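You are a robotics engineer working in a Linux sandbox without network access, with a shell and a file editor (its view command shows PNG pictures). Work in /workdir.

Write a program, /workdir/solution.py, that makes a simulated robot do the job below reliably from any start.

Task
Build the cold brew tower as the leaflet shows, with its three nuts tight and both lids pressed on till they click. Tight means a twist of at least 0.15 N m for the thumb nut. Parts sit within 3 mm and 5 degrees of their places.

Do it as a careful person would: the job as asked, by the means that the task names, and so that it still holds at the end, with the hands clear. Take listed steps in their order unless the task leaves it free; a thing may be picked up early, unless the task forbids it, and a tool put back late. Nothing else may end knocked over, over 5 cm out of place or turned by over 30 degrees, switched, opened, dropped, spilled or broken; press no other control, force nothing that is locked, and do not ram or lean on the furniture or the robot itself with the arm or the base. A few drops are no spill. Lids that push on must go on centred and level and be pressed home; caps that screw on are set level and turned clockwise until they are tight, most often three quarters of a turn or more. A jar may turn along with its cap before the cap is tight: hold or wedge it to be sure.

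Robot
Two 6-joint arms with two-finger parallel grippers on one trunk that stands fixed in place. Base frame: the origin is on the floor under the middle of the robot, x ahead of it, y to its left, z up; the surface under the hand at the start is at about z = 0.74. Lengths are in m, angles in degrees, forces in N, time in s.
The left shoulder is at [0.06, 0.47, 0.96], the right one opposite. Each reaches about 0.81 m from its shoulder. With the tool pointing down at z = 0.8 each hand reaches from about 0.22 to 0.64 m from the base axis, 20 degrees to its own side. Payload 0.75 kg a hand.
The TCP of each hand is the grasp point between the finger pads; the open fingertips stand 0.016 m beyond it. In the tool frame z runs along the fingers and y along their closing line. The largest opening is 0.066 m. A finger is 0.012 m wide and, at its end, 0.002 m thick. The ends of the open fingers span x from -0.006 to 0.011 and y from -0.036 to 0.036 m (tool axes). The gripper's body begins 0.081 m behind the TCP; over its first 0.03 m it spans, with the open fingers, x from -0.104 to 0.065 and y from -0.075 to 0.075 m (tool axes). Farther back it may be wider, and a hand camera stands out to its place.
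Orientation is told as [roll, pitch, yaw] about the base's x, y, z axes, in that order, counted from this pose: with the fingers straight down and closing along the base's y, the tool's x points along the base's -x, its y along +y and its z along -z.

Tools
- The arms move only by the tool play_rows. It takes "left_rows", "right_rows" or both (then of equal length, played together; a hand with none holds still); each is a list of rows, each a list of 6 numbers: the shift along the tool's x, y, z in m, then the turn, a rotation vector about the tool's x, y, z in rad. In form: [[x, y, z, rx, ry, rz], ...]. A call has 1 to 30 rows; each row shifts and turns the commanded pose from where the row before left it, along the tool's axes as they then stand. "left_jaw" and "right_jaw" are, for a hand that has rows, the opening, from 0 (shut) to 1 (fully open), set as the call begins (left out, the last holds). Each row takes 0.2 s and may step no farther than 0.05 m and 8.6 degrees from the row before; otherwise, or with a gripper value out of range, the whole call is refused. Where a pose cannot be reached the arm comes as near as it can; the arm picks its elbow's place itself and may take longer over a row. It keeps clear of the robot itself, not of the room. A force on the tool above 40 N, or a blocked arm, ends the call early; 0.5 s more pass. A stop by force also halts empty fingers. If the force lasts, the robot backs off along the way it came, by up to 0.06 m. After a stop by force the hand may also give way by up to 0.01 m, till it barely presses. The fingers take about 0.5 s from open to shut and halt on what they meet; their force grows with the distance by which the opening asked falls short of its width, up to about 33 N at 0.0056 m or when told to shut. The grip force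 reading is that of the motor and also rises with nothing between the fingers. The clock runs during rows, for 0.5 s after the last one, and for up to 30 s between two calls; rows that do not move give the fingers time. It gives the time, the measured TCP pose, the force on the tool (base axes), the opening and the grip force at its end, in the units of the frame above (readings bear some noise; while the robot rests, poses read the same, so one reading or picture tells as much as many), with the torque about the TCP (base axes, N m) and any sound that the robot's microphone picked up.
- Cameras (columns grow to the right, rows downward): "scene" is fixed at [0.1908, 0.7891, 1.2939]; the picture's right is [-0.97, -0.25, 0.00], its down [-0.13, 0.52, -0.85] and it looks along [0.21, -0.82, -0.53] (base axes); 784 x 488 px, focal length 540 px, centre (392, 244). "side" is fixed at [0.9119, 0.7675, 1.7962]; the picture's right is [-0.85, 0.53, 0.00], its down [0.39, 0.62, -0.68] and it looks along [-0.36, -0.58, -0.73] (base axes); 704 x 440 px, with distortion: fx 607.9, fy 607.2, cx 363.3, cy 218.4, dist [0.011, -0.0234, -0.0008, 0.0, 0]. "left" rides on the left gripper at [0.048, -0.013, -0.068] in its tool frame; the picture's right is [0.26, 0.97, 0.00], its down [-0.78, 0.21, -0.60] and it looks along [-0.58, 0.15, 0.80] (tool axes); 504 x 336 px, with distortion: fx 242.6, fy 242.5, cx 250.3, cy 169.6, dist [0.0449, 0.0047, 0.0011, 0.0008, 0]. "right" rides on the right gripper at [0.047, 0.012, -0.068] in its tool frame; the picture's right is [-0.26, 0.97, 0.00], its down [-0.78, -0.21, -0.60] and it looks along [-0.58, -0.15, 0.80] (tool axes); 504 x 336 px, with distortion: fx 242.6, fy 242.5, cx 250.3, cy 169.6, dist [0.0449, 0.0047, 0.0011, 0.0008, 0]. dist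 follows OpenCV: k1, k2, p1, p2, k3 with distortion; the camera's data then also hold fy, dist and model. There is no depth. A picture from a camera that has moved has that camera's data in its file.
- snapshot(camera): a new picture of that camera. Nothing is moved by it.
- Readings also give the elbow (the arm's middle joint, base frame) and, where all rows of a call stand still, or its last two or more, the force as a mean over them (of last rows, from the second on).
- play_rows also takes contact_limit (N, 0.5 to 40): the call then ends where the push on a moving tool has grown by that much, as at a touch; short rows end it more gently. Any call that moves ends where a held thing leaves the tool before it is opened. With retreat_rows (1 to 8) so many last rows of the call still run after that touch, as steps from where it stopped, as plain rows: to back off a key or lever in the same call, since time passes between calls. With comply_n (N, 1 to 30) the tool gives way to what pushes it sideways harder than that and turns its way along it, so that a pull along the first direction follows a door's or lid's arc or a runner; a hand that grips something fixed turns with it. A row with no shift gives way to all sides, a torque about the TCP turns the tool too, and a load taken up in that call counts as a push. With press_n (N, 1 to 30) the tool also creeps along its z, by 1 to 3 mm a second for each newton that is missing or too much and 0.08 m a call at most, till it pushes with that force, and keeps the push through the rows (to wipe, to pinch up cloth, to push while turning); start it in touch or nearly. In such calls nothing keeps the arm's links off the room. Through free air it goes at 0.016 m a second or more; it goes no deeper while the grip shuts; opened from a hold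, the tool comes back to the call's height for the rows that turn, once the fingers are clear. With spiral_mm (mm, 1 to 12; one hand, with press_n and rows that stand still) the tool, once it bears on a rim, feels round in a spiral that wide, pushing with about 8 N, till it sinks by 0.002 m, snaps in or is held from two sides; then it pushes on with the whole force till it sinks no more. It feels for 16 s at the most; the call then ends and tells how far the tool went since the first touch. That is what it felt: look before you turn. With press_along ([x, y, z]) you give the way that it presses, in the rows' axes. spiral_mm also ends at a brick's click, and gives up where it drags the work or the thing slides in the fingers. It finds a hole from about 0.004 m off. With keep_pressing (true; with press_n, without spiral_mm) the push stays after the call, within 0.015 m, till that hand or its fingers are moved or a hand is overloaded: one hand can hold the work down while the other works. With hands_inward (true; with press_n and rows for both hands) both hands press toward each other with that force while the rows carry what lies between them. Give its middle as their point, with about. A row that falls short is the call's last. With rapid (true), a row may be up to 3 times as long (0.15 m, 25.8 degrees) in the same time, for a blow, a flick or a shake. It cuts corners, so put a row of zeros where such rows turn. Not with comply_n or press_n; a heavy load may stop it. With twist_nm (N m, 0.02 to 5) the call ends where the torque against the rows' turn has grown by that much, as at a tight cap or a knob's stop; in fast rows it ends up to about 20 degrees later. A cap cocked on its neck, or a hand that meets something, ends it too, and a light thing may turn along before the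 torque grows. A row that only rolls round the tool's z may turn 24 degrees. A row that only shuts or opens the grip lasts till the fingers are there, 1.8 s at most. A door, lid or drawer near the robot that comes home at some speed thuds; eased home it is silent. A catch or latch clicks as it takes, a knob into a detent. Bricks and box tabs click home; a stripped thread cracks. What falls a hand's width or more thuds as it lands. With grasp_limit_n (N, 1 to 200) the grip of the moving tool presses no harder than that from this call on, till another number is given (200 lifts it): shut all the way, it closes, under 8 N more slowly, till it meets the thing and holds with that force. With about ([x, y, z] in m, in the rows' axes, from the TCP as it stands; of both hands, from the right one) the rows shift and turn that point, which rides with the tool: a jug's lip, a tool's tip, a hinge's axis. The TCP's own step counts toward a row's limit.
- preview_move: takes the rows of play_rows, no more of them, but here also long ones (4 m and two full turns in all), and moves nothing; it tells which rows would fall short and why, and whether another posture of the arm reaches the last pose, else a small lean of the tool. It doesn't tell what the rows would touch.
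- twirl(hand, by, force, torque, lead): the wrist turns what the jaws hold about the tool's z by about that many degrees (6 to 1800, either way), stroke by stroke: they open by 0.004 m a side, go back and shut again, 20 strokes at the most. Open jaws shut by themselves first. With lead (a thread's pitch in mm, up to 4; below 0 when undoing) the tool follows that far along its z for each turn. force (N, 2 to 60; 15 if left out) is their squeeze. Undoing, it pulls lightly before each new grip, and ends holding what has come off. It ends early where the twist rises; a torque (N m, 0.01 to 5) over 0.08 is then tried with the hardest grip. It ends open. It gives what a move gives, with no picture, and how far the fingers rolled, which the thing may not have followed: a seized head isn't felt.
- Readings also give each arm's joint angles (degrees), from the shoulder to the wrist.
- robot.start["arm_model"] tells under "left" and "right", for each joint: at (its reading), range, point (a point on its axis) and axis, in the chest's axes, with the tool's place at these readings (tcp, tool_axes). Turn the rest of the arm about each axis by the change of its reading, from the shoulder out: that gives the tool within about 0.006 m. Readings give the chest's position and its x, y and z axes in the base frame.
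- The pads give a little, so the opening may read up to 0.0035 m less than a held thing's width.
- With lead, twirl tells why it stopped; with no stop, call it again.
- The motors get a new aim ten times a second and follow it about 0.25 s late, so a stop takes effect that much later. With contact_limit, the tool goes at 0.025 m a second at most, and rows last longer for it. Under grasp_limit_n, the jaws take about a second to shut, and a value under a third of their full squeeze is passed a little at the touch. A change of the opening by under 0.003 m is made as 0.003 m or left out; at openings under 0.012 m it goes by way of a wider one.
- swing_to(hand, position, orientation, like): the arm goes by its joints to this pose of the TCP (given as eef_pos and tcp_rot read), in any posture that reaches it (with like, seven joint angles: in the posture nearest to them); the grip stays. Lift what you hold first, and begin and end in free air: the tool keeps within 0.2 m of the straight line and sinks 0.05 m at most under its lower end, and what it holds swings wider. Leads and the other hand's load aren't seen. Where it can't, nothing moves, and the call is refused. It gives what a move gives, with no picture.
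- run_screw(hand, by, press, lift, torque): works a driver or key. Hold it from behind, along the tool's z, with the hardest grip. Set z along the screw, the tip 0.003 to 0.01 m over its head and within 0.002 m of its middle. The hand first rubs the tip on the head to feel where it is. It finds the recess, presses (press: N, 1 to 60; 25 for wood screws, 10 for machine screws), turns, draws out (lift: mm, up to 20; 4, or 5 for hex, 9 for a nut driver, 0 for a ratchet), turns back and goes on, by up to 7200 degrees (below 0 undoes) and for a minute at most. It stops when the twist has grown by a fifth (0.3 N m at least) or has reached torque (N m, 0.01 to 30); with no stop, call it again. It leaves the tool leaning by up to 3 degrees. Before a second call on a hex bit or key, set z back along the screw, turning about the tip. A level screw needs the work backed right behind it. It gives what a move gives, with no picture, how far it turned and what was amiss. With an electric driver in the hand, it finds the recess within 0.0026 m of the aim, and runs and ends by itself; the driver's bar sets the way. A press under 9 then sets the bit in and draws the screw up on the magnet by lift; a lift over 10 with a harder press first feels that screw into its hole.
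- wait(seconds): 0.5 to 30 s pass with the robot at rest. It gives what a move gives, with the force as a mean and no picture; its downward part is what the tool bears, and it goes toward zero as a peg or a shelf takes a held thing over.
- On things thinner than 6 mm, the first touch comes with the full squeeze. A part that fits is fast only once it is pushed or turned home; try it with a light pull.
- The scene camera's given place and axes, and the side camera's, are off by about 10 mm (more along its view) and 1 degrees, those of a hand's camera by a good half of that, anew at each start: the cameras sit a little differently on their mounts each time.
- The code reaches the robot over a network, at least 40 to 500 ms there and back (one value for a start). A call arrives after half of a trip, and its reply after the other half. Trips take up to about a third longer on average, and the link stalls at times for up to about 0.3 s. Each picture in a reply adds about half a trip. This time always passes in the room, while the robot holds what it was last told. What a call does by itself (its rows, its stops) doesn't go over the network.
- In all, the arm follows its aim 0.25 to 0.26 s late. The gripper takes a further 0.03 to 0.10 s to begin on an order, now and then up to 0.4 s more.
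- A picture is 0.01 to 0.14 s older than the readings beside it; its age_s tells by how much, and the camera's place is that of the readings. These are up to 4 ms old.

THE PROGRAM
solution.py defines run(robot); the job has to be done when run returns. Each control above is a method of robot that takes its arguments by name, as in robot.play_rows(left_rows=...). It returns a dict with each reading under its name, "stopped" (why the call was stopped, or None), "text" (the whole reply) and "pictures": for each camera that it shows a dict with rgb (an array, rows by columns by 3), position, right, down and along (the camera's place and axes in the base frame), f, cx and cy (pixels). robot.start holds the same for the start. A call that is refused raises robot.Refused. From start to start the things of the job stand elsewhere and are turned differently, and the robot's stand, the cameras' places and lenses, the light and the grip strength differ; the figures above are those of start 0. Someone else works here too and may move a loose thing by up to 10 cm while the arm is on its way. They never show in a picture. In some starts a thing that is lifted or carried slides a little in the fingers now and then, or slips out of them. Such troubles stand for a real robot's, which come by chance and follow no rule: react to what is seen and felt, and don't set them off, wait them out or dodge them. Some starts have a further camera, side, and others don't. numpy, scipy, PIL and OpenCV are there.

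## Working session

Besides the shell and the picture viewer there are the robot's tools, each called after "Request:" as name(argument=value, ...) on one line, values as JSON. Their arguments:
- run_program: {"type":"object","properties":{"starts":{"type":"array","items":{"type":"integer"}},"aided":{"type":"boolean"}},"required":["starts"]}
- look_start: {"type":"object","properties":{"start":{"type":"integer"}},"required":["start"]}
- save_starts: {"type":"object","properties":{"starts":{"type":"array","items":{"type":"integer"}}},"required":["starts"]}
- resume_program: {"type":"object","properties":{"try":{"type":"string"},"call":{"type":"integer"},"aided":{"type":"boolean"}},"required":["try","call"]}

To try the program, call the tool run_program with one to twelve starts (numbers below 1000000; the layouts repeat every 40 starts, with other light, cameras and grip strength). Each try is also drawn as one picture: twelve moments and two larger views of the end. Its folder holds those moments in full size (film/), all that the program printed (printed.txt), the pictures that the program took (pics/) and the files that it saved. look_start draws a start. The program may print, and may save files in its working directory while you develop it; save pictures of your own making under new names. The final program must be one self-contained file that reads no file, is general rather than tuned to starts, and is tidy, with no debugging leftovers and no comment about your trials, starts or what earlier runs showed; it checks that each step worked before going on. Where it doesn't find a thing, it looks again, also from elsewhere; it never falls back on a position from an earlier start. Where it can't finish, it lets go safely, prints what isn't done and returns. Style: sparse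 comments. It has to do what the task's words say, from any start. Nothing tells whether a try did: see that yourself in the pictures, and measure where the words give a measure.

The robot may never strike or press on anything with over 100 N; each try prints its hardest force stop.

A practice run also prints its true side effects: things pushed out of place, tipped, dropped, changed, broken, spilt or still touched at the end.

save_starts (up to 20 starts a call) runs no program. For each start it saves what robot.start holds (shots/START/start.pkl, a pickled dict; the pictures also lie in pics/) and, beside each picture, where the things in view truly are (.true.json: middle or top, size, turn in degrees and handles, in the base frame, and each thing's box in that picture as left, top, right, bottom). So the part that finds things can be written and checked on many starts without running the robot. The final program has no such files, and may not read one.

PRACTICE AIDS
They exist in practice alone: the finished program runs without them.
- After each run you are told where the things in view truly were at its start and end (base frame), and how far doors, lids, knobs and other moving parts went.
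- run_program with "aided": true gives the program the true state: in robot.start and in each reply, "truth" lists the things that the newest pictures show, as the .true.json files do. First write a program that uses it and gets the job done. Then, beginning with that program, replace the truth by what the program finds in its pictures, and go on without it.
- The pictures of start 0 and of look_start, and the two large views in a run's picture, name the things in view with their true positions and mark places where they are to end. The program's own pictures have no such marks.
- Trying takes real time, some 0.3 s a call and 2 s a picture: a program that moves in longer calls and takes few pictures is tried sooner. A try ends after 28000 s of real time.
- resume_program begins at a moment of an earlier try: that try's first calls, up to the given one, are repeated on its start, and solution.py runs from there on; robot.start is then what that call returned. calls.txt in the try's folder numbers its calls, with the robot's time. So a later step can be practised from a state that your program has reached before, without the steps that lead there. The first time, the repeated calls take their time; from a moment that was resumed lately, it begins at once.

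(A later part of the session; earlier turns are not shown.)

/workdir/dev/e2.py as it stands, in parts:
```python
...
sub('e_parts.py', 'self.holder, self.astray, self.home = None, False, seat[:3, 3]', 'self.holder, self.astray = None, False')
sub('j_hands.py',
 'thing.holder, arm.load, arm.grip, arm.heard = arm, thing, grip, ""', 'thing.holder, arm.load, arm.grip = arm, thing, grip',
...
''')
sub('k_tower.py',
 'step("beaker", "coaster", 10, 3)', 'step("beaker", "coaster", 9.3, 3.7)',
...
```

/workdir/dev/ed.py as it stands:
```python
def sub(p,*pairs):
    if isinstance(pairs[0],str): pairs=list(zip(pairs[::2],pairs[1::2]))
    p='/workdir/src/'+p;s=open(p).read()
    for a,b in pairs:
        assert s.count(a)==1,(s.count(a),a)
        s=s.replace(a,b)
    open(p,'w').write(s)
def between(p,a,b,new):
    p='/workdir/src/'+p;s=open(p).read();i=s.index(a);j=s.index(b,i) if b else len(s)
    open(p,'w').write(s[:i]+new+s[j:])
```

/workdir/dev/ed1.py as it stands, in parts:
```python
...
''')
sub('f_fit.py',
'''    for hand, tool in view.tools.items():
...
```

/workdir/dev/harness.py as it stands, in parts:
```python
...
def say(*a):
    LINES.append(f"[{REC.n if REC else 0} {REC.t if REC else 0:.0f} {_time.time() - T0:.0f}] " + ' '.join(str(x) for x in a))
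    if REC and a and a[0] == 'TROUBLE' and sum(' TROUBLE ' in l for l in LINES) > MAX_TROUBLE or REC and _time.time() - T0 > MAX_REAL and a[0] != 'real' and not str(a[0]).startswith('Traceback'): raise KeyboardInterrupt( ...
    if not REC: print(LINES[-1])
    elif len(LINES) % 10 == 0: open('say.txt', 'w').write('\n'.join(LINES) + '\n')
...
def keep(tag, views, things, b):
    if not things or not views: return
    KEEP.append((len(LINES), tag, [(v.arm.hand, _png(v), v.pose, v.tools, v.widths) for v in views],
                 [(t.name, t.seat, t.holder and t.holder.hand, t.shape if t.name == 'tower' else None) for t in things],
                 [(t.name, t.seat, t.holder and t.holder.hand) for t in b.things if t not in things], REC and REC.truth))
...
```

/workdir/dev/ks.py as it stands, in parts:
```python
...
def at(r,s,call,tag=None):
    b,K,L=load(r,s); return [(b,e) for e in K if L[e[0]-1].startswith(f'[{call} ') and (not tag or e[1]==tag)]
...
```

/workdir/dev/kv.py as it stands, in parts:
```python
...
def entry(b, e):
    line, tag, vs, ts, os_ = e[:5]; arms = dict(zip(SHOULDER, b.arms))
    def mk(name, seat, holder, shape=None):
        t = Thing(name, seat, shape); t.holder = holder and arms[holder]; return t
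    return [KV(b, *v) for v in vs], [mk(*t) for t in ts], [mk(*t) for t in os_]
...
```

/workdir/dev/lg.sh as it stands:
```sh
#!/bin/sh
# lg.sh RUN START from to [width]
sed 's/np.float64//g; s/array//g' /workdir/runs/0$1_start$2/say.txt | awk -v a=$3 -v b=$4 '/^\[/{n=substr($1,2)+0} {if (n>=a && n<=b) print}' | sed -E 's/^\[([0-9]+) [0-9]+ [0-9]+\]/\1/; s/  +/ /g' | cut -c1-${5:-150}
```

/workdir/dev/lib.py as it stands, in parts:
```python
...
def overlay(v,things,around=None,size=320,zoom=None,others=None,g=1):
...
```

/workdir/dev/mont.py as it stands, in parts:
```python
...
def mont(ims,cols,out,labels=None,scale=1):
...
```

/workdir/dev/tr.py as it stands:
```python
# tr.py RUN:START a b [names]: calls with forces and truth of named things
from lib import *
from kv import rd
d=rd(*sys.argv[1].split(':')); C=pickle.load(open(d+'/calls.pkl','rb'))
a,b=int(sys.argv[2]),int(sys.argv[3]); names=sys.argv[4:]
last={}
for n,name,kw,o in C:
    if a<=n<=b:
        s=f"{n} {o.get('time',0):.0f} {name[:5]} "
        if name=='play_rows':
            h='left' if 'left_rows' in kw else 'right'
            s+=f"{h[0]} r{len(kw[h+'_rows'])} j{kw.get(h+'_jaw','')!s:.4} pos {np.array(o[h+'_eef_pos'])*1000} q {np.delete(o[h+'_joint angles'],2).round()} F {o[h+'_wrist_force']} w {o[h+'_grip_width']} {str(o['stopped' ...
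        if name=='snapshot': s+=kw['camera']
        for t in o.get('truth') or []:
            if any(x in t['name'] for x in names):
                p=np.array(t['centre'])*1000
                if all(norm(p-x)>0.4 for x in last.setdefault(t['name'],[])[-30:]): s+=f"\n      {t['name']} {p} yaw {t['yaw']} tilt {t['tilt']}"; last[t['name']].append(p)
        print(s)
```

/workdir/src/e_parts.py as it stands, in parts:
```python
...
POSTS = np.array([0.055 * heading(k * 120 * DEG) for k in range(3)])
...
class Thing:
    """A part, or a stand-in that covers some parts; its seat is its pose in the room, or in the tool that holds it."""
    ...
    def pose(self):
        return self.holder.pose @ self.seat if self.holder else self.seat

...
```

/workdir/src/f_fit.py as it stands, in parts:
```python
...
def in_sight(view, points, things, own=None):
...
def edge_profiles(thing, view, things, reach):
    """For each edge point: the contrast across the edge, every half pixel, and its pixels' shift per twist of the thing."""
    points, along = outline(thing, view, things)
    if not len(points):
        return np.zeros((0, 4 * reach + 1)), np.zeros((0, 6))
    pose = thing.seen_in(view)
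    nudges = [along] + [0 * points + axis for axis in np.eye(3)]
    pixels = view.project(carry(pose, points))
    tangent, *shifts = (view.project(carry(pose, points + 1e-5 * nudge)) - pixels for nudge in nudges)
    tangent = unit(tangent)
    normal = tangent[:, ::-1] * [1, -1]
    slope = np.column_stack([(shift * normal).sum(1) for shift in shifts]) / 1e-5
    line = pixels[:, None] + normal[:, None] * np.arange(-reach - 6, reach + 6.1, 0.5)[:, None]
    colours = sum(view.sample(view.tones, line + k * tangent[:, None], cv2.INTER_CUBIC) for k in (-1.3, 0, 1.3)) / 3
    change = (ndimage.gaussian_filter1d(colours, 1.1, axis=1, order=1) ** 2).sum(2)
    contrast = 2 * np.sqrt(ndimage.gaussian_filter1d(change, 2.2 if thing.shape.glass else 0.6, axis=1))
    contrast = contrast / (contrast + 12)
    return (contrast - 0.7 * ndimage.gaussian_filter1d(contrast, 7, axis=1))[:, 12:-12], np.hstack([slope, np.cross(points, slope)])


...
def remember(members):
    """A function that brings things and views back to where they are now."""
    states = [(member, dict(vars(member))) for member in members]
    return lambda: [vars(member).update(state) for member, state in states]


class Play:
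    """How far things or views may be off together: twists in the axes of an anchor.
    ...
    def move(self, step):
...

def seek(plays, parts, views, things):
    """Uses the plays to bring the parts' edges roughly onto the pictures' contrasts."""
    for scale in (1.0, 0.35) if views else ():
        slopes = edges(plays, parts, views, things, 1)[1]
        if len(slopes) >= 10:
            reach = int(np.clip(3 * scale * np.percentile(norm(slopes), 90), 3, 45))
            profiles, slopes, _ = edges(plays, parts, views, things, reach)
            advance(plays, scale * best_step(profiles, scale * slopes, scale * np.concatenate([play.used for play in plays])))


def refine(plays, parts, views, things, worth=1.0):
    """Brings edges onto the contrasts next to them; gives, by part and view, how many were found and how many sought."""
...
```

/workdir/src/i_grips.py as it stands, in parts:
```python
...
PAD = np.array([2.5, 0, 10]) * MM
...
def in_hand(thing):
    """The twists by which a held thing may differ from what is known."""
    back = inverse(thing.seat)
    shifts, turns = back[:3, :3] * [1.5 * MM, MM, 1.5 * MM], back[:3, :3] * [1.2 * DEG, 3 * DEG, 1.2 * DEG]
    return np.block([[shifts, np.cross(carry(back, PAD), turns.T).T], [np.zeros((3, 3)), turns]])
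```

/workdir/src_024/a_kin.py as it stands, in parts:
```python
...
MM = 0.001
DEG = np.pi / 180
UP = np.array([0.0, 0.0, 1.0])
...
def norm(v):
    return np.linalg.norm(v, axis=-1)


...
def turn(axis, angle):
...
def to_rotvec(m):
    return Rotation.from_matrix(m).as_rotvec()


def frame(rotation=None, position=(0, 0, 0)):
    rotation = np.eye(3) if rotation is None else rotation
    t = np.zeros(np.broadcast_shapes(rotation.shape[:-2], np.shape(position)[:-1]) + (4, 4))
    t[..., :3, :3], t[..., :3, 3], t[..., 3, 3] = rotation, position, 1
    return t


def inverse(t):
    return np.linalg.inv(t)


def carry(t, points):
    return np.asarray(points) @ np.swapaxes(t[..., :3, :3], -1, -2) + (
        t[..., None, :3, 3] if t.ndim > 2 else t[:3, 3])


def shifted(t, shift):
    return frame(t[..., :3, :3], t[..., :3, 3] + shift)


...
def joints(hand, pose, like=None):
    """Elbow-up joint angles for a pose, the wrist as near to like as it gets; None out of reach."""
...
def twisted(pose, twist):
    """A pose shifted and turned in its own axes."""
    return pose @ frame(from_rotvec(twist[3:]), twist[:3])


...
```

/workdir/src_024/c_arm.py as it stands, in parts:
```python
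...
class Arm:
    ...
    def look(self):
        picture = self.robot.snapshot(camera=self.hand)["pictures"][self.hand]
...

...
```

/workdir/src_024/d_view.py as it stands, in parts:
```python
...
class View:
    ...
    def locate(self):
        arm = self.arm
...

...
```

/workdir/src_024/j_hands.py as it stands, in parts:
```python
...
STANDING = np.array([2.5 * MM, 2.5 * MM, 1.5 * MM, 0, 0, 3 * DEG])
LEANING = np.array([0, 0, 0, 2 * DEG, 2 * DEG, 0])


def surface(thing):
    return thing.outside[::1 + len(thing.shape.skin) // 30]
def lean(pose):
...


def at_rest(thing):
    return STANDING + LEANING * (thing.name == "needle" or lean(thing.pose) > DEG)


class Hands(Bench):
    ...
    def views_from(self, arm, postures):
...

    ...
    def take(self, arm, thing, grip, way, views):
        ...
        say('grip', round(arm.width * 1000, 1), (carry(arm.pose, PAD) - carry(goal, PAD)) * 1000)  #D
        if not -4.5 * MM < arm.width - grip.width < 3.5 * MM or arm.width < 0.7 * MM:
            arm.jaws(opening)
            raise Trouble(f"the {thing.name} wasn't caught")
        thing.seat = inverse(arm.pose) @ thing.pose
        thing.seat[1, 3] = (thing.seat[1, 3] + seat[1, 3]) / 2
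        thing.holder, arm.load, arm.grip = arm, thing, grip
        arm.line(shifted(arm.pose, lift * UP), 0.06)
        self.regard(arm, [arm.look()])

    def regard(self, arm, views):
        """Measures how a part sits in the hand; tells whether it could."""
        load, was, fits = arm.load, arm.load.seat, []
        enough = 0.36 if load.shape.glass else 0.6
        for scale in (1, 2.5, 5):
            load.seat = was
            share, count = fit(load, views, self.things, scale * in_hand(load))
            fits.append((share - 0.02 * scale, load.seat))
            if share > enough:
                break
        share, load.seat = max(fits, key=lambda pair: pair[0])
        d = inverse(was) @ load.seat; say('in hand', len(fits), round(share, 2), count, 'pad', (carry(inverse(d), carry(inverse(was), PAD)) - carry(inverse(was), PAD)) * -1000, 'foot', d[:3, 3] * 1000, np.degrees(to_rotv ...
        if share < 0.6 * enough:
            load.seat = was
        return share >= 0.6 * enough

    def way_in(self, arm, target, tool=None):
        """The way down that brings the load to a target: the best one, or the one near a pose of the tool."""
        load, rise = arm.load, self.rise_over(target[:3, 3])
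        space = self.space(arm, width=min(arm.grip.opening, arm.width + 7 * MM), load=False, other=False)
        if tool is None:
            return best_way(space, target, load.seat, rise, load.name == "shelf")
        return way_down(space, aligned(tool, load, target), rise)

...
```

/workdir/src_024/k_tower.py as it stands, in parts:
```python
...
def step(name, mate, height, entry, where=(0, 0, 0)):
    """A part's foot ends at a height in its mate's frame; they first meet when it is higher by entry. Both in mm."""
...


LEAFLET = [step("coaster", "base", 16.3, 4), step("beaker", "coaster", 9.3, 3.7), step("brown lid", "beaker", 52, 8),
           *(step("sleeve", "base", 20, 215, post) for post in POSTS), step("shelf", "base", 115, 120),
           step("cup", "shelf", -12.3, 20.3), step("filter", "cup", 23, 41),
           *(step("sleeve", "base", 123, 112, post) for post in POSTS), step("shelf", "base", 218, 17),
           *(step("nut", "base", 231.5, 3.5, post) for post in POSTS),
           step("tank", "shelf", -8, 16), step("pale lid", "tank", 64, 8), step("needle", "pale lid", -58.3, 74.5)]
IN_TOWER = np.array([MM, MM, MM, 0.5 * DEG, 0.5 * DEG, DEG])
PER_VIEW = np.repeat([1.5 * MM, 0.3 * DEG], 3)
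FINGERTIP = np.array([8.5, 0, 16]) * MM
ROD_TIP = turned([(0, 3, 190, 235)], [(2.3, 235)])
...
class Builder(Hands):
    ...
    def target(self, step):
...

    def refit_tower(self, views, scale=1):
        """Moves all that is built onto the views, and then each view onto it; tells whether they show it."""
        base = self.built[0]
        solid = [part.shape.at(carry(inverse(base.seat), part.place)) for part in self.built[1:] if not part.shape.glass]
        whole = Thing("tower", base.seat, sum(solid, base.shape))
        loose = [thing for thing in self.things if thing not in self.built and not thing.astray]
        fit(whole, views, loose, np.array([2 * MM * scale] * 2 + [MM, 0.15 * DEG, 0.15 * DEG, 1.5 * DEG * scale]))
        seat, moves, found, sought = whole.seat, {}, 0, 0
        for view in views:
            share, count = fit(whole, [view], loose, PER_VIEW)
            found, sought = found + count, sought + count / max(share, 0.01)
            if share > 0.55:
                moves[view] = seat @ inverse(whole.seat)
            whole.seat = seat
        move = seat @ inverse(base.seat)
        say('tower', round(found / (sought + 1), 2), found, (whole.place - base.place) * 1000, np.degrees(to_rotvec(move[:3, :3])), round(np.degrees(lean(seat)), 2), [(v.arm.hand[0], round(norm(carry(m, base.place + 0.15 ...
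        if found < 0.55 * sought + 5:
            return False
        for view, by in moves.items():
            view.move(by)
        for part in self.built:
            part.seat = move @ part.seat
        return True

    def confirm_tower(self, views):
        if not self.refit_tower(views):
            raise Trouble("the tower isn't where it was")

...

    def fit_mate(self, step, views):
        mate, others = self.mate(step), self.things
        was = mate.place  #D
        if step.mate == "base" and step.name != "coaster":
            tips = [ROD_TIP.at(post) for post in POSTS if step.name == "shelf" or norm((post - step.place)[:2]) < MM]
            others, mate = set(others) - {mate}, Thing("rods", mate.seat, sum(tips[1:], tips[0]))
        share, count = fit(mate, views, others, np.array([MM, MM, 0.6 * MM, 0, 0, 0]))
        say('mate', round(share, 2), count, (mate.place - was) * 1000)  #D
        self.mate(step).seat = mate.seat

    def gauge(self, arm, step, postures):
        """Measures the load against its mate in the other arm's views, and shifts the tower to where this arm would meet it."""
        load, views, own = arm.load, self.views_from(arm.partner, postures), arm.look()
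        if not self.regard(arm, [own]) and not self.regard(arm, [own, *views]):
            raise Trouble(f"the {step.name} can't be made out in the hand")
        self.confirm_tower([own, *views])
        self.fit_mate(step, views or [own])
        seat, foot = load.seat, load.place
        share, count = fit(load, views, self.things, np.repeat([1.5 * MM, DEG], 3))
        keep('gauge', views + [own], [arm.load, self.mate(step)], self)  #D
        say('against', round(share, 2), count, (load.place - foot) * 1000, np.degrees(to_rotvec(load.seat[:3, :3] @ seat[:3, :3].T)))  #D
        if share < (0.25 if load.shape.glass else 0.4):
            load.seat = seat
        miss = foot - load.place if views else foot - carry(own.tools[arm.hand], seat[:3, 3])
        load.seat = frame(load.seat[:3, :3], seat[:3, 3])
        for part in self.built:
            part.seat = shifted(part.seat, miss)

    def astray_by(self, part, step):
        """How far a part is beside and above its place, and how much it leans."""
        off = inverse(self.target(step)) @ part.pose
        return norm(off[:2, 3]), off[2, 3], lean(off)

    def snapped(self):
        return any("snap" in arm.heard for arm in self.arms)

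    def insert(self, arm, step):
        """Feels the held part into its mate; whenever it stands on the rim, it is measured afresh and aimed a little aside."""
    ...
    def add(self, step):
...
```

```bash
cd /workdir/dev; cat > ed2.py <<'E'
from ed import *
sub('f_fit.py','def seek(plays, parts, views, things):','def seek(plays, parts, views, things, scales=(1.0, 0.35)):',
'for scale in (1.0, 0.35) if views else ():','for scale in scales if views else ():')
sub('j_hands.py','''LEANING = np.array([0, 0, 0, 2 * DEG, 2 * DEG, 0])
''','''LEANING = np.array([0, 0, 0, 2 * DEG, 2 * DEG, 0])
BETWEEN_ARMS = np.repeat([2.5 * MM, 0.35 * DEG], 3)
SLIDES = [(0, 1), (0, 2.5), *((side * pitch * DEG, 1.2) for pitch in (6, 12, 18, 25) for side in (1, -1)), (0, 5)]
''','''def at_rest(thing):''','''def share_of(found, sought):
    return found.sum() / max(sought.sum(), 1)


def at_rest(thing):''')
between('j_hands.py','    def regard(','    def way_in','''    def regard(self, arm, own, others=()):
        """Measures how a part sits in the hand and moves the other arm's views onto it; gives the plays used, if it succeeds."""
        load, views, fits = arm.load, [own, *others], []
        undo, enough = remember([load, *others]), 0.36 if load.shape.glass else 0.62
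        was = load.seat  #D
        for pitch, scale in SLIDES:
            load.seat = frame(turn(1, pitch), PAD) @ shifted(load.seat, -PAD)
            plays = [Play(load, scale * in_hand(load)), Play(load, BETWEEN_ARMS, others)]
            seek(plays[:1], [load], [own], self.things)
            if others:
                seek(plays[1:], [load], others, self.things)
                seek(plays, [load], views, self.things, [0.4])
            found, sought = refine(plays, [load], views, self.things)
            shares = (np.add.reduceat(found[0], [0, 1][:len(views)]) + 4 * enough) / (np.add.reduceat(sought[0], [0, 1][:len(views)]) + 6)
            fits.append((shares.mean() - 0.015 * scale - 0.2 * abs(pitch), shares, plays, remember([load, *others])))
            undo()
            if shares.min() > enough:
                break
        _, shares, plays, redo = max(fits, key=lambda entry: entry[0])
        if shares.min() > 0.6 * enough:
            redo()
        d = inverse(was) @ load.seat; say('in hand', len(fits), shares, sought[0], 'pad', (carry(inverse(d), carry(inverse(was), PAD)) - carry(inverse(was), PAD)) * -1000, 'foot', d[:3, 3] * 1000, np.degrees(to_rotvec(load.seat[:3, :3] @ was[:3, :3].T)), round(arm.width * 1000, 1), 'arms', plays[1].used[:3] * 2.5); others or keep('hand', views, [load], self)  #D
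        return plays if shares.min() > 0.6 * enough else []

''')
sub('j_hands.py','''0.06)
        self.regard(arm, [arm.look()])''','''0.06)
        self.regard(arm, arm.look())''')
between('k_tower.py','    def refit_tower','    def confirm_tower','''    def whole(self):
        base = self.built[0]
        solid = [part.shape.at(carry(inverse(base.seat), part.place)) for part in self.built[1:] if not part.shape.glass]
        return Thing("tower", base.seat, sum(solid, base.shape), self.built)

    def entrance(self, step):
        """A stand-in for what a part meets as it goes in."""
        mate = self.mate(step)
        if step.mate != "base" or step.name == "coaster":
            return Thing(mate.name, mate.seat, covers=[mate])
        tips = [ROD_TIP.at(post) for post in POSTS if step.name == "shelf" or norm((post - step.place)[:2]) < MM]
        return Thing("rods", mate.seat, sum(tips[1:], tips[0]), [mate])

    def refit_tower(self, views, scale=1):
        """Moves all that is built onto the first arm's views, and each view onto it; tells whether they show it."""
        for view in views:
            view.locate()
        whole, things = self.whole(), [thing for thing in self.things if not thing.astray]
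        others = [view for view in views if view.arm is not views[0].arm]
        undo = remember([*self.built, *views])
        was = whole.seat  #D
        tower = Play(whole, AS_BUILT * [scale, scale, 1, 1, 1, scale], [whole, *self.built])
        plays = [tower, Play(whole, BETWEEN_ARMS, others), *(Play(whole, PER_VIEW, [view]) for view in views)]
        for play, own in zip(plays, ([view for view in views if view not in others], others, *([view] for view in views))):
            seek([play], [whole], own, things)
        found, sought = refine(plays, [whole], views, things)
        say('tower', round(share_of(found, sought), 2), (found / np.maximum(sought, 1))[0], sought[0], (whole.place - was[:3, 3]) * 1000, np.degrees(to_rotvec(whole.seat[:3, :3] @ was[:3, :3].T)), round(np.degrees(lean(whole.seat)), 2), 'arms', plays[1].used[:3] * 2.5); keep('tower', views, [whole], self)  #D
        if found.sum() < 0.45 * sought.sum():
            undo()
        return found.sum() > 0.45 * sought.sum() - 15

''')
between('k_tower.py','    def fit_mate','    def astray_by','''    def gauge(self, arm, step, postures):
        """Puts the tower where this arm's load would meet it, by views of both; tells whether they can be made out."""
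        others, own = self.views_from(arm.partner, postures), arm.look()
        return self.relate(arm, step, own, others)

    def relate(self, arm, step, own, others):
        load, views, things = arm.load, [own, *others], [thing for thing in self.things if not thing.astray]
        plays = self.regard(arm, own, others)
        whole, entrance, undo = self.whole(), self.entrance(step), remember(self.built)
        was, foot = whole.seat, load.seat  #D
        tower, local = Play(whole, AS_BUILT * [1.3, 1.3, 2, 1, 1, 1], [whole, entrance, *self.built]), Play(entrance, LOOSELY)
        seek([tower], [whole], others or views, things)
        for view in others:
            plays = plays and [*plays, Play(load, PER_VIEW, [view])]
            seek(plays[-1:], [load, whole], [view] * bool(plays), things, [0.6])
        seek([local], [entrance], views, things, [0.7])
        found, sought = refine([*plays, tower, local], [load, entrance, whole], views, things, [1, 1, 0.3])
        say('gauge', *(f'{f.sum():.0f}/{s.sum():.0f}' for f, s in zip(found, sought)), (found[2] / np.maximum(sought[2], 1)), 'tower', (whole.place - was[:3, 3]) * 1000, np.degrees(to_rotvec(whole.seat[:3, :3] @ was[:3, :3].T)), 'local', local.used[:3], 'foot', (inverse(foot) @ load.seat)[:3, 3] * 1000); keep('gauge', views, [load, self.mate(step)], self)  #D
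        if not plays or share_of(found[2], sought[2]) < 0.4:
            undo()
            return False
        miss = entrance.place - self.mate(step).place
        for part in self.built:
            part.seat = shifted(part.seat, miss)
        return True

''')
sub('k_tower.py','PER_VIEW = np.repeat([1.5 * MM, 0.3 * DEG], 3)','''AS_BUILT = np.array([2 * MM, 2 * MM, MM, 0.15 * DEG, 0.15 * DEG, 1.5 * DEG])
LOOSELY = np.array([MM, MM, 0.5 * MM, 0, 0, 0])
PER_VIEW = np.repeat([MM, 0.2 * DEG], 3)''')
E
python3 ed2.py
cat > g1.py <<'E'
# offline test of relate() on stored gauge entries
from ks import *
import sys
NAMES={'sleeve':'sleeve','shelf':'shelf','nut':'nut','coaster':'coaster','beaker':'beaker','cup':'cup','filter':'filter','tank':'tank','needle':'needle'}
def setup(r,s,e,L):
    b,K,_=load(r,s); V,T,O=entry(b,e); ld_=T[0]; arm=ld_.holder
    own=[v for v in V if v.arm is arm][0]; others=[v for v in V if v.arm is not arm]
    if others: own.move(others[0].tools[arm.hand]@inverse(own.tools[arm.hand]))
    arm.reading=joints(arm.hand,own.tools[arm.hand])-arm.offset; arm.load=ld_; arm.partner.load=None
    b.things=T+O; base=[t for t in b.things if t.name=='base'][0]
    n=sum('=====' in l for l in L[:e[0]])-1
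    b.built=[base]
    for st in LEAFLET[:n]:
        tg=b.target(st); b.built.append(min((t for t in b.things if t.name==st.name and t not in b.built and not t.holder),key=lambda t:norm(t.place-tg[:3,3])))
    return b,arm,LEAFLET[n],own,others
def truth_rel(e,name,b):
    tr=e[5] or []; base=[t for t in tr if t['name']=='tower base']
    if not base or name not in NAMES: return None
    c=np.array(base[0]['centre'])-.1175*UP
    me=b.things[0]; mid=carry(me.pose,me.shape.height/2*UP)-b.built[0].place
    cand=[(np.array(t['centre'])-c,t['tilt']) for t in tr if NAMES[name] in t['name']]
    if not cand: return None
    p,tilt=min(cand,key=lambda x:norm(x[0]-mid))
    return p,tilt
def rel(b):
    me=b.things[0]; return carry(me.pose,me.shape.height/2*UP)-b.built[0].place, np.degrees(lean(inverse(b.built[0].seat)@me.pose))
if __name__=='__main__':
    out=[];rng=np.random.default_rng(1)
    sol.keep=lambda *a:0
    for s in sys.argv[1].split(','):
        b,K,L=load('24',s)
        for e in K:
            if e[1]!='gauge' or e[3][0][0] not in sys.argv[2].split(',') and sys.argv[2]!='all': continue
            b,arm,st,own,others=setup('24',s,e,L); tr=truth_rel(e,st.name,b); old=rel(b); res=[];lines=[]
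            sol.say=lambda *a:lines.append(' '.join(map(str,a)))
            undo=remember([*b.things,own,*others]);t0=time.time()
            for k in range(2):
                undo()
                if k:
                    d=frame(turn(2,rng.normal()*DEG),rng.normal(size=3)*[1.5*MM,1.5*MM,MM]); m=b.built[0].seat@d@inverse(b.built[0].seat)
                    for t in b.built: t.seat=m@t.seat
                    arm.load.seat=twisted(arm.load.seat,in_hand(arm.load)@rng.normal(size=6)*.7)
                    m=arm.load.pose@frame(None,rng.normal(size=3)*2*MM)@inverse(arm.load.pose)
                    for v in others: v.move(m)
                ok=b.relate(arm,st,own,others); res.append((ok,*rel(b),arm.load.place-b.target(st)[:3,3]))
            print(s,L[e[0]-1].split()[0],st.name,len(others),[r[0] for r in res],'old',(old[0]-tr[0])*1000 if tr else '','new',(res[0][1]-tr[0])*1000 if tr else '','tilt',tr and tr[1],round(old[1],1),round(res[0][2],1),'rep',(res[0][3]-res[1][3])*1000,round(time.time()-t0,1))
            if len(sys.argv)>3:
                for l in lines[:2]: print('     ',' '.join(l.split()))
E
export OMP_NUM_THREADS=1; python3 g1.py 60 all | cut -c1-170
```

```text
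60 [196 coaster 2 [True, True] old [-1.41 -0.02  0.81] new [-1.04  0.21  0.83] tilt 1 1.2 0.8 rep [ 0.01  0.01 -0.01] 1.3
60 [209 coaster 2 [True, True] old [-0.53  0.24 -0.35] new [-1.78 -1.28 -0.53] tilt 0 1.6 0.7 rep [-0.8   0.16 -0.27] 1.5
60 [261 beaker 2 [True, True] old [-1.82 -0.53  1.34] new [-1.31  0.41  0.67] tilt 1 1.7 0.4 rep [0.09 0.01 0.03] 1.3
60 [270 beaker 2 [True, True] old [-1.26 -0.42  0.43] new [-1.13 -0.25  0.57] tilt 1 1.4 1.4 rep [-0.03 -0.03 -0.02] 1.2
60 [320 brown lid 2 [True, True] old  new  tilt None 1.6 1.7 rep [0.83 0.28 0.07] 0.9
60 [324 brown lid 1 [True, True] old  new  tilt None 0.7 0.6 rep [-0.26 -0.24  0.13] 0.6
60 [382 sleeve 2 [True, True] old [ 0.17 -1.35  1.13] new [ 0.34 -1.63  0.9 ] tilt 1 1.0 0.9 rep [-0.03  0.13  0.02] 0.6
60 [391 sleeve 1 [True, True] old [ 1.25 -2.38 -0.58] new [ 0.75 -1.53 -1.08] tilt 0 0.7 0.2 rep [-0.19  0.24  0.46] 0.3
60 [432 sleeve 2 [True, True] old [3.15 0.71 2.44] new [2.75 0.6  2.37] tilt 1 1.0 1.0 rep [ 0.02 -0.01 -0.7 ] 0.6
60 [441 sleeve 1 [True, True] old [3.27 0.6  0.71] new [2.59 0.27 0.65] tilt 0 0.2 0.2 rep [-0.67 -0.35  4.6 ] 0.4
60 [485 sleeve 2 [True, True] old [-0.58 -1.61  1.28] new [-0.96 -1.67  1.11] tilt 1 1.5 1.6 rep [-0.02  0.05  0.09] 0.8
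60 [494 sleeve 1 [True, True] old [-0.56  0.    0.58] new [ 0.33 -0.97  0.95] tilt 1 0.9 0.3 rep [-0.02  0.    0.5 ] 0.4
60 [501 sleeve 2 [True, True] old [ 0.36  0.76 -0.59] new [ 0.3   0.5  -0.79] tilt 1 0.7 1.0 rep [ 0.06 -0.2  -0.11] 0.6
60 [506 sleeve 1 [True, True] old [-0.66 -1.24  0.76] new [-0.8  -0.84  0.94] tilt 1 0.4 0.6 rep [-0.13 -0.15  0.67] 0.4
60 [597 shelf 2 [True, True] old [ 0.19 -0.5   1.06] new [ 0.51 -0.57  0.73] tilt 1 0.6 0.5 rep [ 0.1  -0.56  0.2 ] 0.7
60 [654 shelf 2 [True, True] old [-0.04  0.56  0.84] new [-0.43 -0.8   0.13] tilt 1 0.6 0.6 rep [ 0.1  -0.07  0.48] 1.1
60 [664 shelf 2 [True, True] old [ 0.88 -0.54 -0.04] new [ 1.15 -0.75 -2.87] tilt 8 7.8 7.6 rep [-0.02 -0.03 -3.18] 0.8
60 [674 shelf 2 [True, True] old [ 1.44  1.2  -2.79] new [ 1.44 -0.14 -2.86] tilt 1 1.0 0.8 rep [ 0.07  0.   -2.9 ] 4.0
60 [682 shelf 2 [True, True] old [ 2.69  1.97 -1.11] new [ 2.02 -0.09 -1.14] tilt 4 4.1 2.5 rep [0.19 0.24 3.44] 4.1
60 [696 shelf 2 [True, True] old [ 2.45  1.34 -2.8 ] new [ 1.82 -0.18 -3.  ] tilt 5 5.1 4.6 rep [ 0.79 -0.82  1.04] 1.1
60 [708 shelf 2 [True, True] old [ 1.98 -1.36 -0.94] new [ 2.45 -0.84 -0.55] tilt 1 0.7 0.5 rep [ 0.06  0.05 -0.01] 0.8
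60 [721 shelf 2 [True, True] old [ 2.86  1.03 -2.3 ] new [ 2.81 -0.13 -2.9 ] tilt 0 0.2 0.5 rep [-0.21  0.19  0.56] 0.8
60 [734 shelf 2 [True, True] old [ 3.79  3.54 -1.06] new [ 2.73  2.51 -2.75] tilt 1 1.3 1.2 rep [-0.23  0.68 -0.13] 1.1
60 [745 shelf 2 [True, True] old [ 1.79  0.31 -0.79] new [ 1.78 -0.01 -0.17] tilt 1 0.8 0.7 rep [-0.04  0.08  0.02] 0.8
60 [752 shelf 1 [True, True] old [ 2.48 -0.9   4.17] new [ 2.25 -0.25  2.13] tilt 1 0.2 0.6 rep [ 1.19  0.5  -0.1 ] 0.5
60 [811 cup 2 [True, True] old [0.26 2.56 2.49] new [0.23 1.8  2.47] tilt 0 0.2 0.4 rep [-0.04  0.03  0.04] 1.3
60 [816 cup 1 [True, True] old [-0.33  0.22  1.04] new [0.12 0.62 0.68] tilt 1 0.6 2.3 rep [-0.7   2.07 -0.66] 0.8
60 [861 filter 2 [True, True] old [ 1.61 -0.06  1.68] new [1.57 0.06 1.44] tilt 1 0.9 1.0 rep [-0.01  0.03  0.01] 0.9
60 [866 filter 1 [True, True] old [ 1.89 -0.39 -0.39] new [ 1.84 -0.27 -0.29] tilt 1 0.4 0.7 rep [-2.07  1.26  0.95] 0.5
60 [904 sleeve 2 [True, True] old [ 2.18  0.16 -0.88] new [ 2.1  -0.16 -0.86] tilt 1 0.8 0.9 rep [-0.02  0.01 -0.01] 0.7
60 [913 sleeve 1 [True, True] old [ 1.81 -0.3   1.11] new [ 1.63 -0.37  0.13] tilt 0 0.4 0.2 rep [ 0.17  0.34 -0.11] 0.4
60 [958 sleeve 2 [True, True] old [0.51 0.86 3.14] new [0.48 0.82 2.59] tilt 1 0.7 0.6 rep [-0.09 -0.06  0.17] 0.7
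60 [963 sleeve 1 [True, True] old [2.61 0.31 1.81] new [ 2.12 -0.41  1.1 ] tilt 0 0.1 0.1 rep [-0.79 -0.81 -0.22] 0.4
60 [1007 sleeve 2 [True, True] old [ 0.78 -1.71 -1.09] new [ 0.71 -1.89 -1.15] tilt 0 0.4 0.5 rep [ 0.08 -0.    0.02] 0.7
60 [1063 sleeve 2 [True, True] old [ 0.78 -0.51 -1.26] new [ 1.23 -0.51 -1.21] tilt 1 0.9 0.7 rep [ 0.11  0.27 -0.11] 0.6
60 [1071 sleeve 1 [True, True] old [ 1.38 -1.16 -0.1 ] new [ 0.69 -0.78  0.51] tilt 0 0.8 0.6 rep [-0.44  0.56 -0.03] 0.4
60 [1113 shelf 2 [True, True] old [ 1.91 -1.06 -1.67] new [ 2.14 -0.54 -2.15] tilt 1 0.6 0.7 rep [ 0.09  0.02 -0.05] 0.9
60 [1122 shelf 1 [True, True] old [ 1.41 -1.26  0.78] new [ 0.23 -1.9   0.91] tilt 6 5.6 5.7 rep [-3.86 -0.81  1.11] 0.5
60 [1129 shelf 2 [True, True] old [ 0.96 -0.14 -3.91] new [ 0.88  0.27 -4.64] tilt 7 6.2 6.4 rep [ 0.23 -0.08 -0.13] 0.9
60 [1135 shelf 1 [True, True] old [ 0.86 -3.01  1.54] new [ 0.64 -2.61  1.16] tilt 1 0.8 0.9 rep [-0.04  0.17 -0.06] 0.5
60 [1142 shelf 2 [True, True] old [ 1.08 -1.74 -3.01] new [ 1.15 -1.07 -3.28] tilt 1 0.6 0.5 rep [-0.04  0.05 -0.09] 0.9
60 [1151 shelf 1 [True, True] old [ 3.11 -1.5   1.24] new [ 1.41 -0.94  0.73] tilt 0 0.3 0.4 rep [-0.03  0.06  0.26] 0.5
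60 [1193 nut 2 [True, True] old [-107.34 -373.3   243.87] new [-105.35 -374.22  244.17] tilt 0 0.3 0.2 rep [ 0.29 -0.15  0.12] 0.8
60 [1203 nut 2 [True, True] old [-104.35 -371.04  225.74] new [-104.64 -371.68  225.7 ] tilt 0 0.9 1.7 rep [-0.13  0.15 -0.07] 2.6
60 [1420 nut 2 [True, True] old [-186.34 -328.39  244.41] new [-186.16 -328.55  244.31] tilt 0 0.1 0.2 rep [ 0.03 -0.05 -0.02] 2.9
60 [1430 nut 2 [True, True] old [-190.09 -330.1   227.36] new [-189.64 -329.61  227.7 ] tilt 0 3.6 5.4 rep [-0.43  0.13 -0.28] 2.9
60 [1436 nut 2 [True, True] old [-190.13 -329.74  242.06] new [-189.71 -330.62  242.42] tilt 0 5.3 5.4 rep [ 0.02 -0.    0.42] 2.9
60 [1450 nut 2 [True, True] old [-189.42 -329.47  226.72] new [-189.49 -329.96  227.47] tilt 0 0.6 2.1 rep [1.47 0.26 0.63] 2.8
60 [1610 nut 2 [True, True] old [ 0.82 -1.45 -1.75] new [ 0.95 -1.82 -1.38] tilt 1 0.6 1.1 rep [ 0.27 -0.12  0.06] 2.8
60 [1623 nut 2 [True, True] old [ 1.27 -2.15 -2.25] new [ 1.77 -3.44 -2.01] tilt 0 1.6 3.5 rep [ 1.77 -3.24  0.94] 2.8
60 [1778 tank 2 [True, True] old [ 2.44 -1.37  0.53] new [ 2.75 -0.89  0.31] tilt 0 0.6 0.2 rep [-0.01 -0.1  -0.03] 1.8
60 [1840 tank 2 [True, True] old [ 0.64 -1.59  2.91] new [ 0.64 -1.47  2.71] tilt 0 0.9 0.1 rep [-0.09 -0.12  0.04] 1.8
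60 [1848 tank 1 [True, True] old [ 1.17 -2.32  1.84] new [ 1.32 -2.46  1.49] tilt 1 0.1 0.6 rep [ 0.28 -0.61 -0.32] 1.2
60 [1908 pale lid 2 [True, True] old  new  tilt None 1.7 0.3 rep [-0.03  0.11 -0.1 ] 1.1
60 [1915 pale lid 1 [False, False] old  new  tilt None 1.0 1.8 rep [-2.9  -0.86  0.27] 1.9
60 [1976 needle 2 [True, True] old [ 0.56 -1.88  1.06] new [ 0.74 -1.76  1.25] tilt 1 0.7 1.0 rep [-0.05  0.01  0.03] 1.0
60 [1985 needle 1 [True, True] old [ 2.15 -2.05 -0.14] new [ 1.96 -2.05  0.09] tilt 1 0.8 1.0 rep [ 1.39  0.02 -0.03] 0.6
```

```bash
cd /workdir/dev; export OMP_NUM_THREADS=1; cat > g2.py <<'E'
# g2.py RUN:START:CALL ... shows relate() results
from g1 import *
ims=[];labs=[];opts=dict(x.split('=') for x in sys.argv[1:] if '=' in x)
sol.keep=lambda *a:0
for x in sys.argv[1:]:
    if '=' in x: continue
    r,s,c=x.split(':'); b,K,L=load(r,s)
    for b,e in at(r,s,c,'gauge')[:1]:
        b,arm,st,own,others=setup(r,s,e,L); print(x,b.relate(arm,st,own,others))
        for v in others+[own]*('own' in opts):
            T=[arm.load,b.whole()]
            ims.append(overlay(v,T,arm.load,size=int(opts.get('size',420)),zoom=float(opts['zoom']) if 'zoom' in opts else None,others=b.things));labs.append(x)
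mont(ims,int(opts.get('cols',3)),'/workdir/pics/m.png',labs)
E
python3 g2.py 24:60:674 24:60:1142 own=1 zoom=330 size=480| cut -c1-220
```

```text
[0 0 2] in hand 11 [0.81 0.53] [111. 177. 177.] pad [ 1.75 -2.33  0.92] foot [ 1.59 -1.89  1.14] [-0.34 -0.16 -0.52] 66.0 arms [ 1.29 -2.13  1.1 ]
[0 0 2] gauge 400/470 85/140 111/161 [0.12 0.73 0.78] tower [-0.78  0.55  1.03] [-0.02 -0.03 -0.55] local [-0.11  1.06  0.17] foot [-1.38  0.97 -0.11]
24:60:674 True
[0 0 3] in hand 1 [0.7  0.81] [ 68. 186. 204.] pad [ 0.5  -3.19 -1.3 ] foot [ 0.48 -2.86 -1.28] [-0.07 -0.02 -0.44] 66.0 arms [ 0.4  -2.91 -1.27]
[0 0 3] gauge 395/459 43/69 176/278 [0.   0.69 0.57] tower [-2.52  0.35 -0.91] [-0.   -0.04  0.62] local [-0.18 -0.05 -0.03] foot [-0.04  0.09  0.09]
24:60:1142 True
```

View /workdir/pics/m.png

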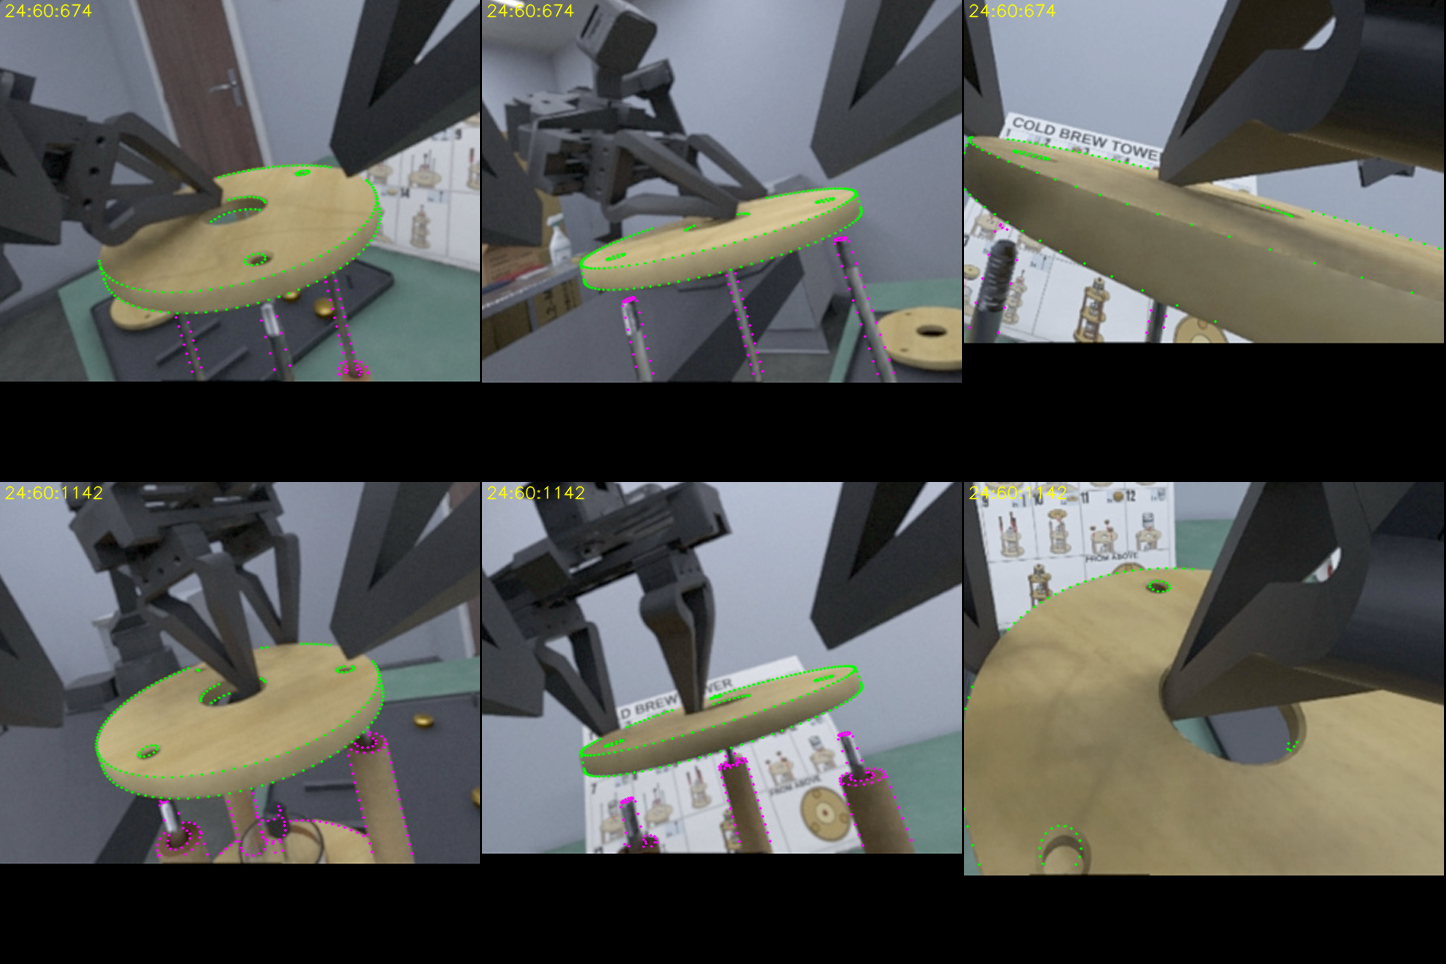

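```bash
cd /workdir/dev; export OMP_NUM_THREADS=1; cat > ed3.py <<'E'
from ed import *
sub('f_fit.py','''    slope = np.column_stack([(shift * normal).sum(1) for shift in shifts]) / 1e-5
    line = pixels[:, None] + normal[:, None] * np.arange(-reach - 6, reach + 6.1, 0.5)[:, None]
''','''    grain = np.maximum(0.14 / norm(carry(pose, points) - view.eye), 1)[:, None]
    slope = np.column_stack([(shift * normal).sum(1) for shift in shifts]) / 1e-5 / grain
    line = pixels[:, None] + (grain * normal)[:, None] * np.arange(-reach - 6, reach + 6.1, 0.5)[:, None]
''')
E
python3 ed3.py; cat > g3.py <<'E'
from g1 import *
ims=[];labs=[];sol.keep=lambda *a:0
for x in sys.argv[1:]:
    r,s,c=x.split(':'); b,K,L=load(r,s)
    for b,e in at(r,s,c,'gauge')[:1]:
        b,arm,st,own,others=setup(r,s,e,L); print(x,b.relate(arm,st,own,others))
        for v in others+[own]:
            W=b.whole(); P=[p for p in carry(W.pose,POSTS+.225*UP) if in_sight(v,p[None]+[[0,0,0],[0,0,.01]],[arm.load]).any()]
            for p in sorted(P,key=lambda p:norm(p-v.eye))[:2]:
                ims.append(overlay(v,[arm.load,W],Thing('nut',frame(None,p-.009*UP)),size=330,zoom=70*max(1,.15/norm(p-v.eye)),others=b.things));labs.append(x+v.arm.hand[0])
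mont(ims,4,'/workdir/pics/m.png',labs)
E
python3 g3.py 24:60:674 24:60:1142 | cut -c1-220
```

```text
[0 0 2] in hand 11 [0.86 0.54] [109. 180. 185.] pad [ 0.05 -0.81  0.79] foot [ 0.19 -0.89  1.03] [ 0.37 -0.22 -0.16] 66.0 arms [ 0.29 -0.83  1.06]
[0 0 2] gauge 409/469 100/138 117/160 [0.53 0.76 0.75] tower [-0.67  0.95  1.11] [-0.04 -0.02 -0.37] local [0.02 0.58 0.14] foot [-0.3   0.08 -0.  ]
24:60:674 True
[0 0 3] in hand 1 [0.75 0.8 ] [ 67. 186. 205.] pad [ 0.54 -2.49 -1.28] foot [ 0.55 -2.6  -1.23] [0.09 0.06 0.12] 66.0 arms [ 0.46 -2.64 -1.2 ]
[0 0 3] gauge 392/457 43/69 182/279 [0.   0.73 0.57] tower [-2.46  0.43 -0.93] [ 0.01 -0.04  0.42] local [-0.13 -0.12 -0.15] foot [-0.07 -0.1   0.1 ]
24:60:1142 True
```

View /workdir/pics/m.png

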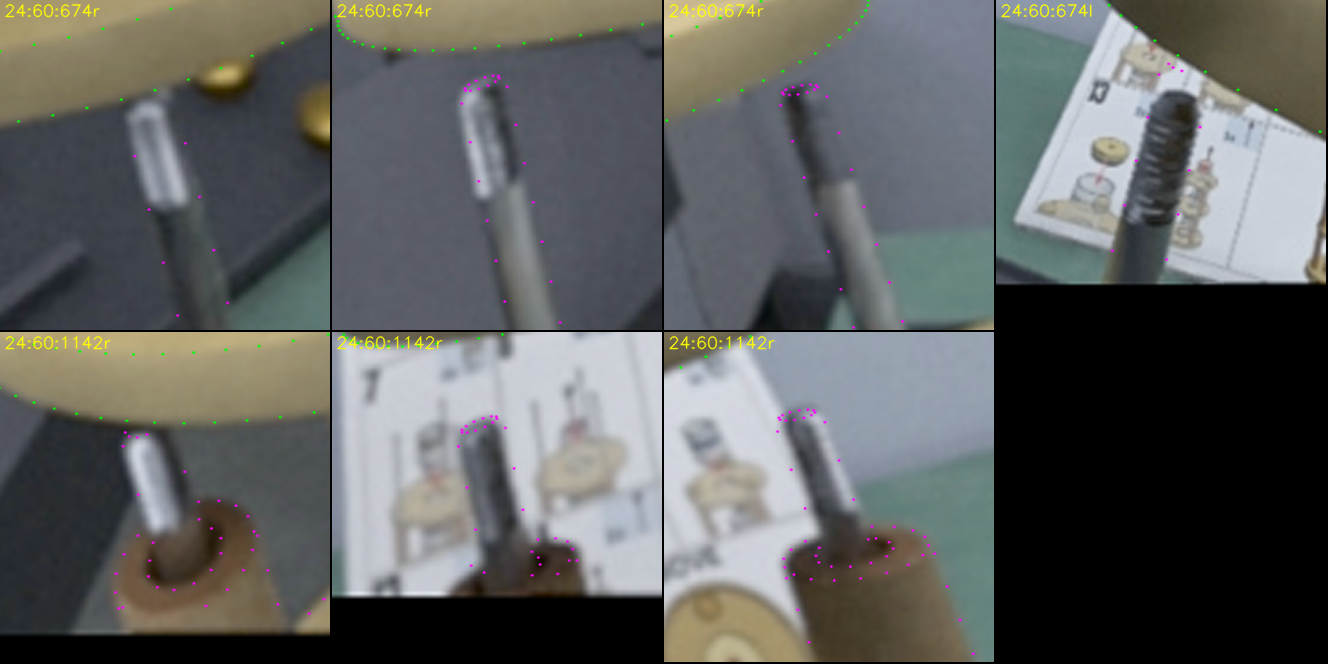

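```bash
cd /workdir/dev; export OMP_NUM_THREADS=1; python3 tr.py 24:60 1134 1146 "round shelf" "tower base" | cut -c1-150; ./lg.sh 24 60 1129 1151 140
```

```text
1134 0 snaps right
      tower base [360. -11. 858.] yaw -87.0 tilt 0
      round shelf [361. -10. 976.] yaw 34.0 tilt 1
      round shelf [361. -10. 859.] yaw 33.0 tilt 0
1135 0 snaps left
1136 2346 play_ l r4 j pos [ 379.9   35.3 1000.4] q [57. 33. 54. -8. 85. 36.] F [0.2, -0.7, -2.9] w 0.051 
      round shelf [359. -10. 991.] yaw 33.0 tilt 0
1137 0 snaps right
1138 2350 play_ r r7 j pos [ 382.4 -105.1 1156.5] q [ 31.  21.  56.  49.  96. -72.] F [-5.3, -4.2, -4.2] w 0.0656 
      round shelf [360. -10. 993.] yaw 33.0 tilt 1
1139 2356 play_ r r23 j pos [ 241.  -119.3 1295.9] q [ 89.  -5.  73. -62.  87.  69.] F [0.5, 5.6, 4.0] w 0.0656 
      round shelf [360. -10. 994.] yaw 33.0 tilt 1
1140 2359 play_ r r12 j pos [ 239.   -12.7 1024.3] q [ 89.  16.  97. -70.  68. 112.] F [-0.8, 0.3, 1.6] w 0.0656 
      round shelf [360. -10. 995.] yaw 33.0 tilt 1
1141 0 snaps right
1142 0 snaps left
1143 2362 play_ l r2 j pos [380.3  35.3 992. ] q [56. 33. 55. -8. 84. 36.] F [-0.5, -0.3, 1.8] w 0.051 
      round shelf [359. -10. 983.] yaw 32.0 tilt 0
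1144 2363 play_ l r2 j pos [380.7  35.4 991. ] q [56. 33. 55. -8. 84. 36.] F [-4.1, 6.3, -3.1] w 0.051 
      round shelf [360. -10. 982.] yaw 32.0 tilt 0
1145 2364 play_ l r2 j pos [381.7  33.9 993.4] q [56. 33. 55. -8. 84. 36.] F [3.1, -2.5, -0.7] w 0.051 
      round shelf [361. -12. 984.] yaw 33.0 tilt 0
1146 2365 play_ l r2 j pos [380.3  36.2 990.9] q [56. 33. 55. -8. 85. 36.] F [4.8, -8.3, 0.1] w 0.051 
      round shelf [359.  -9. 981.] yaw 32.0 tilt 0
1129 in hand 1 0.83 64 pad [ 0.47 -1.44 -0.18] foot [ 0.4 -1.02 -0.5 ] [-0.48 -1.4 -0.34] 51.0
1129 tower 0.7 174 [ 2.27 -0.53 1.5 ] [ 0.04 0.05 -0.88] 0.4 [('r', (1.5)), ('r', (1.2))]
1129 mate 0.61 30 [0.17 0.04 0.15]
1129 against 0.71 264 [ 3.36 -0.64 2.75] [ 0.52 0.79 -0.32]
1129 off [ 1.01 -1.06 32.19] 6.7 1.34
1133 probed [ 0.29 0.02 21.15] [ 0.59 -0.54 -2.12] [ 4.1 -5.3 -0.1]
1135 in hand 1 0.82 63 pad [-0. 0.03 0.52] foot [-0.05 -0.02 0.03] [-0.57 -0.91 0.28] 51.0
1135 tower 0.66 41 [3.3 0.7 0.73] [-0.05 0.07 -1.69] 0.45 [('r', (1.1))]
1135 mate 0.0 0 [0. 0. 0.]
1135 against 0.86 169 [ 3.14 -0.3 0.88] [0.9 0.29 0.31]
1135 in? [ 1.82 -2.18 0.78]
1142 in hand 1 0.86 66 pad [ 0.14 -0.41 0.7 ] foot [ 0.07 -0.04 0.23] [-0.69 -0.45 -0.31] 51.0
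1142 tower 0.62 172 [ 2.72 -1.62 1.87] [0.03 0.07 0.9 ] 0.53 [('r', (1.4))]
1142 mate 0.56 35 [ 0.06 -0.08 0.06]
1142 against 0.83 321 [ 3.72 -0.89 1.4 ] [ 0.6 0.52 -0.13]
1142 off [ 0.41 -1.19 33.36] 1.0 1.34
1149 probed [-0.93 0.34 20.89] [ 0.23 -0.05 -7.4 ] [ 2.7 -5.7 -0.1]
1151 in hand 1 0.85 65 pad [ 0.21 -0.19 0.86] foot [ 0.19 -0.1 0.74] [-0.16 -0.32 -0.06] 51.0
1151 tower 0.73 19 [ 1.56 -0.3 0.44] [-0.01 0.02 0.2 ] 0.55 [('r', (1.0))]
1151 mate 0.0 0 [0. 0. 0.]
1151 against 0.87 178 [ 2.64 -0.15 -0.15] [ 0.1 0.12 -0.07]
1151 in? [ 1.49 -7.24 0.3 ]
```

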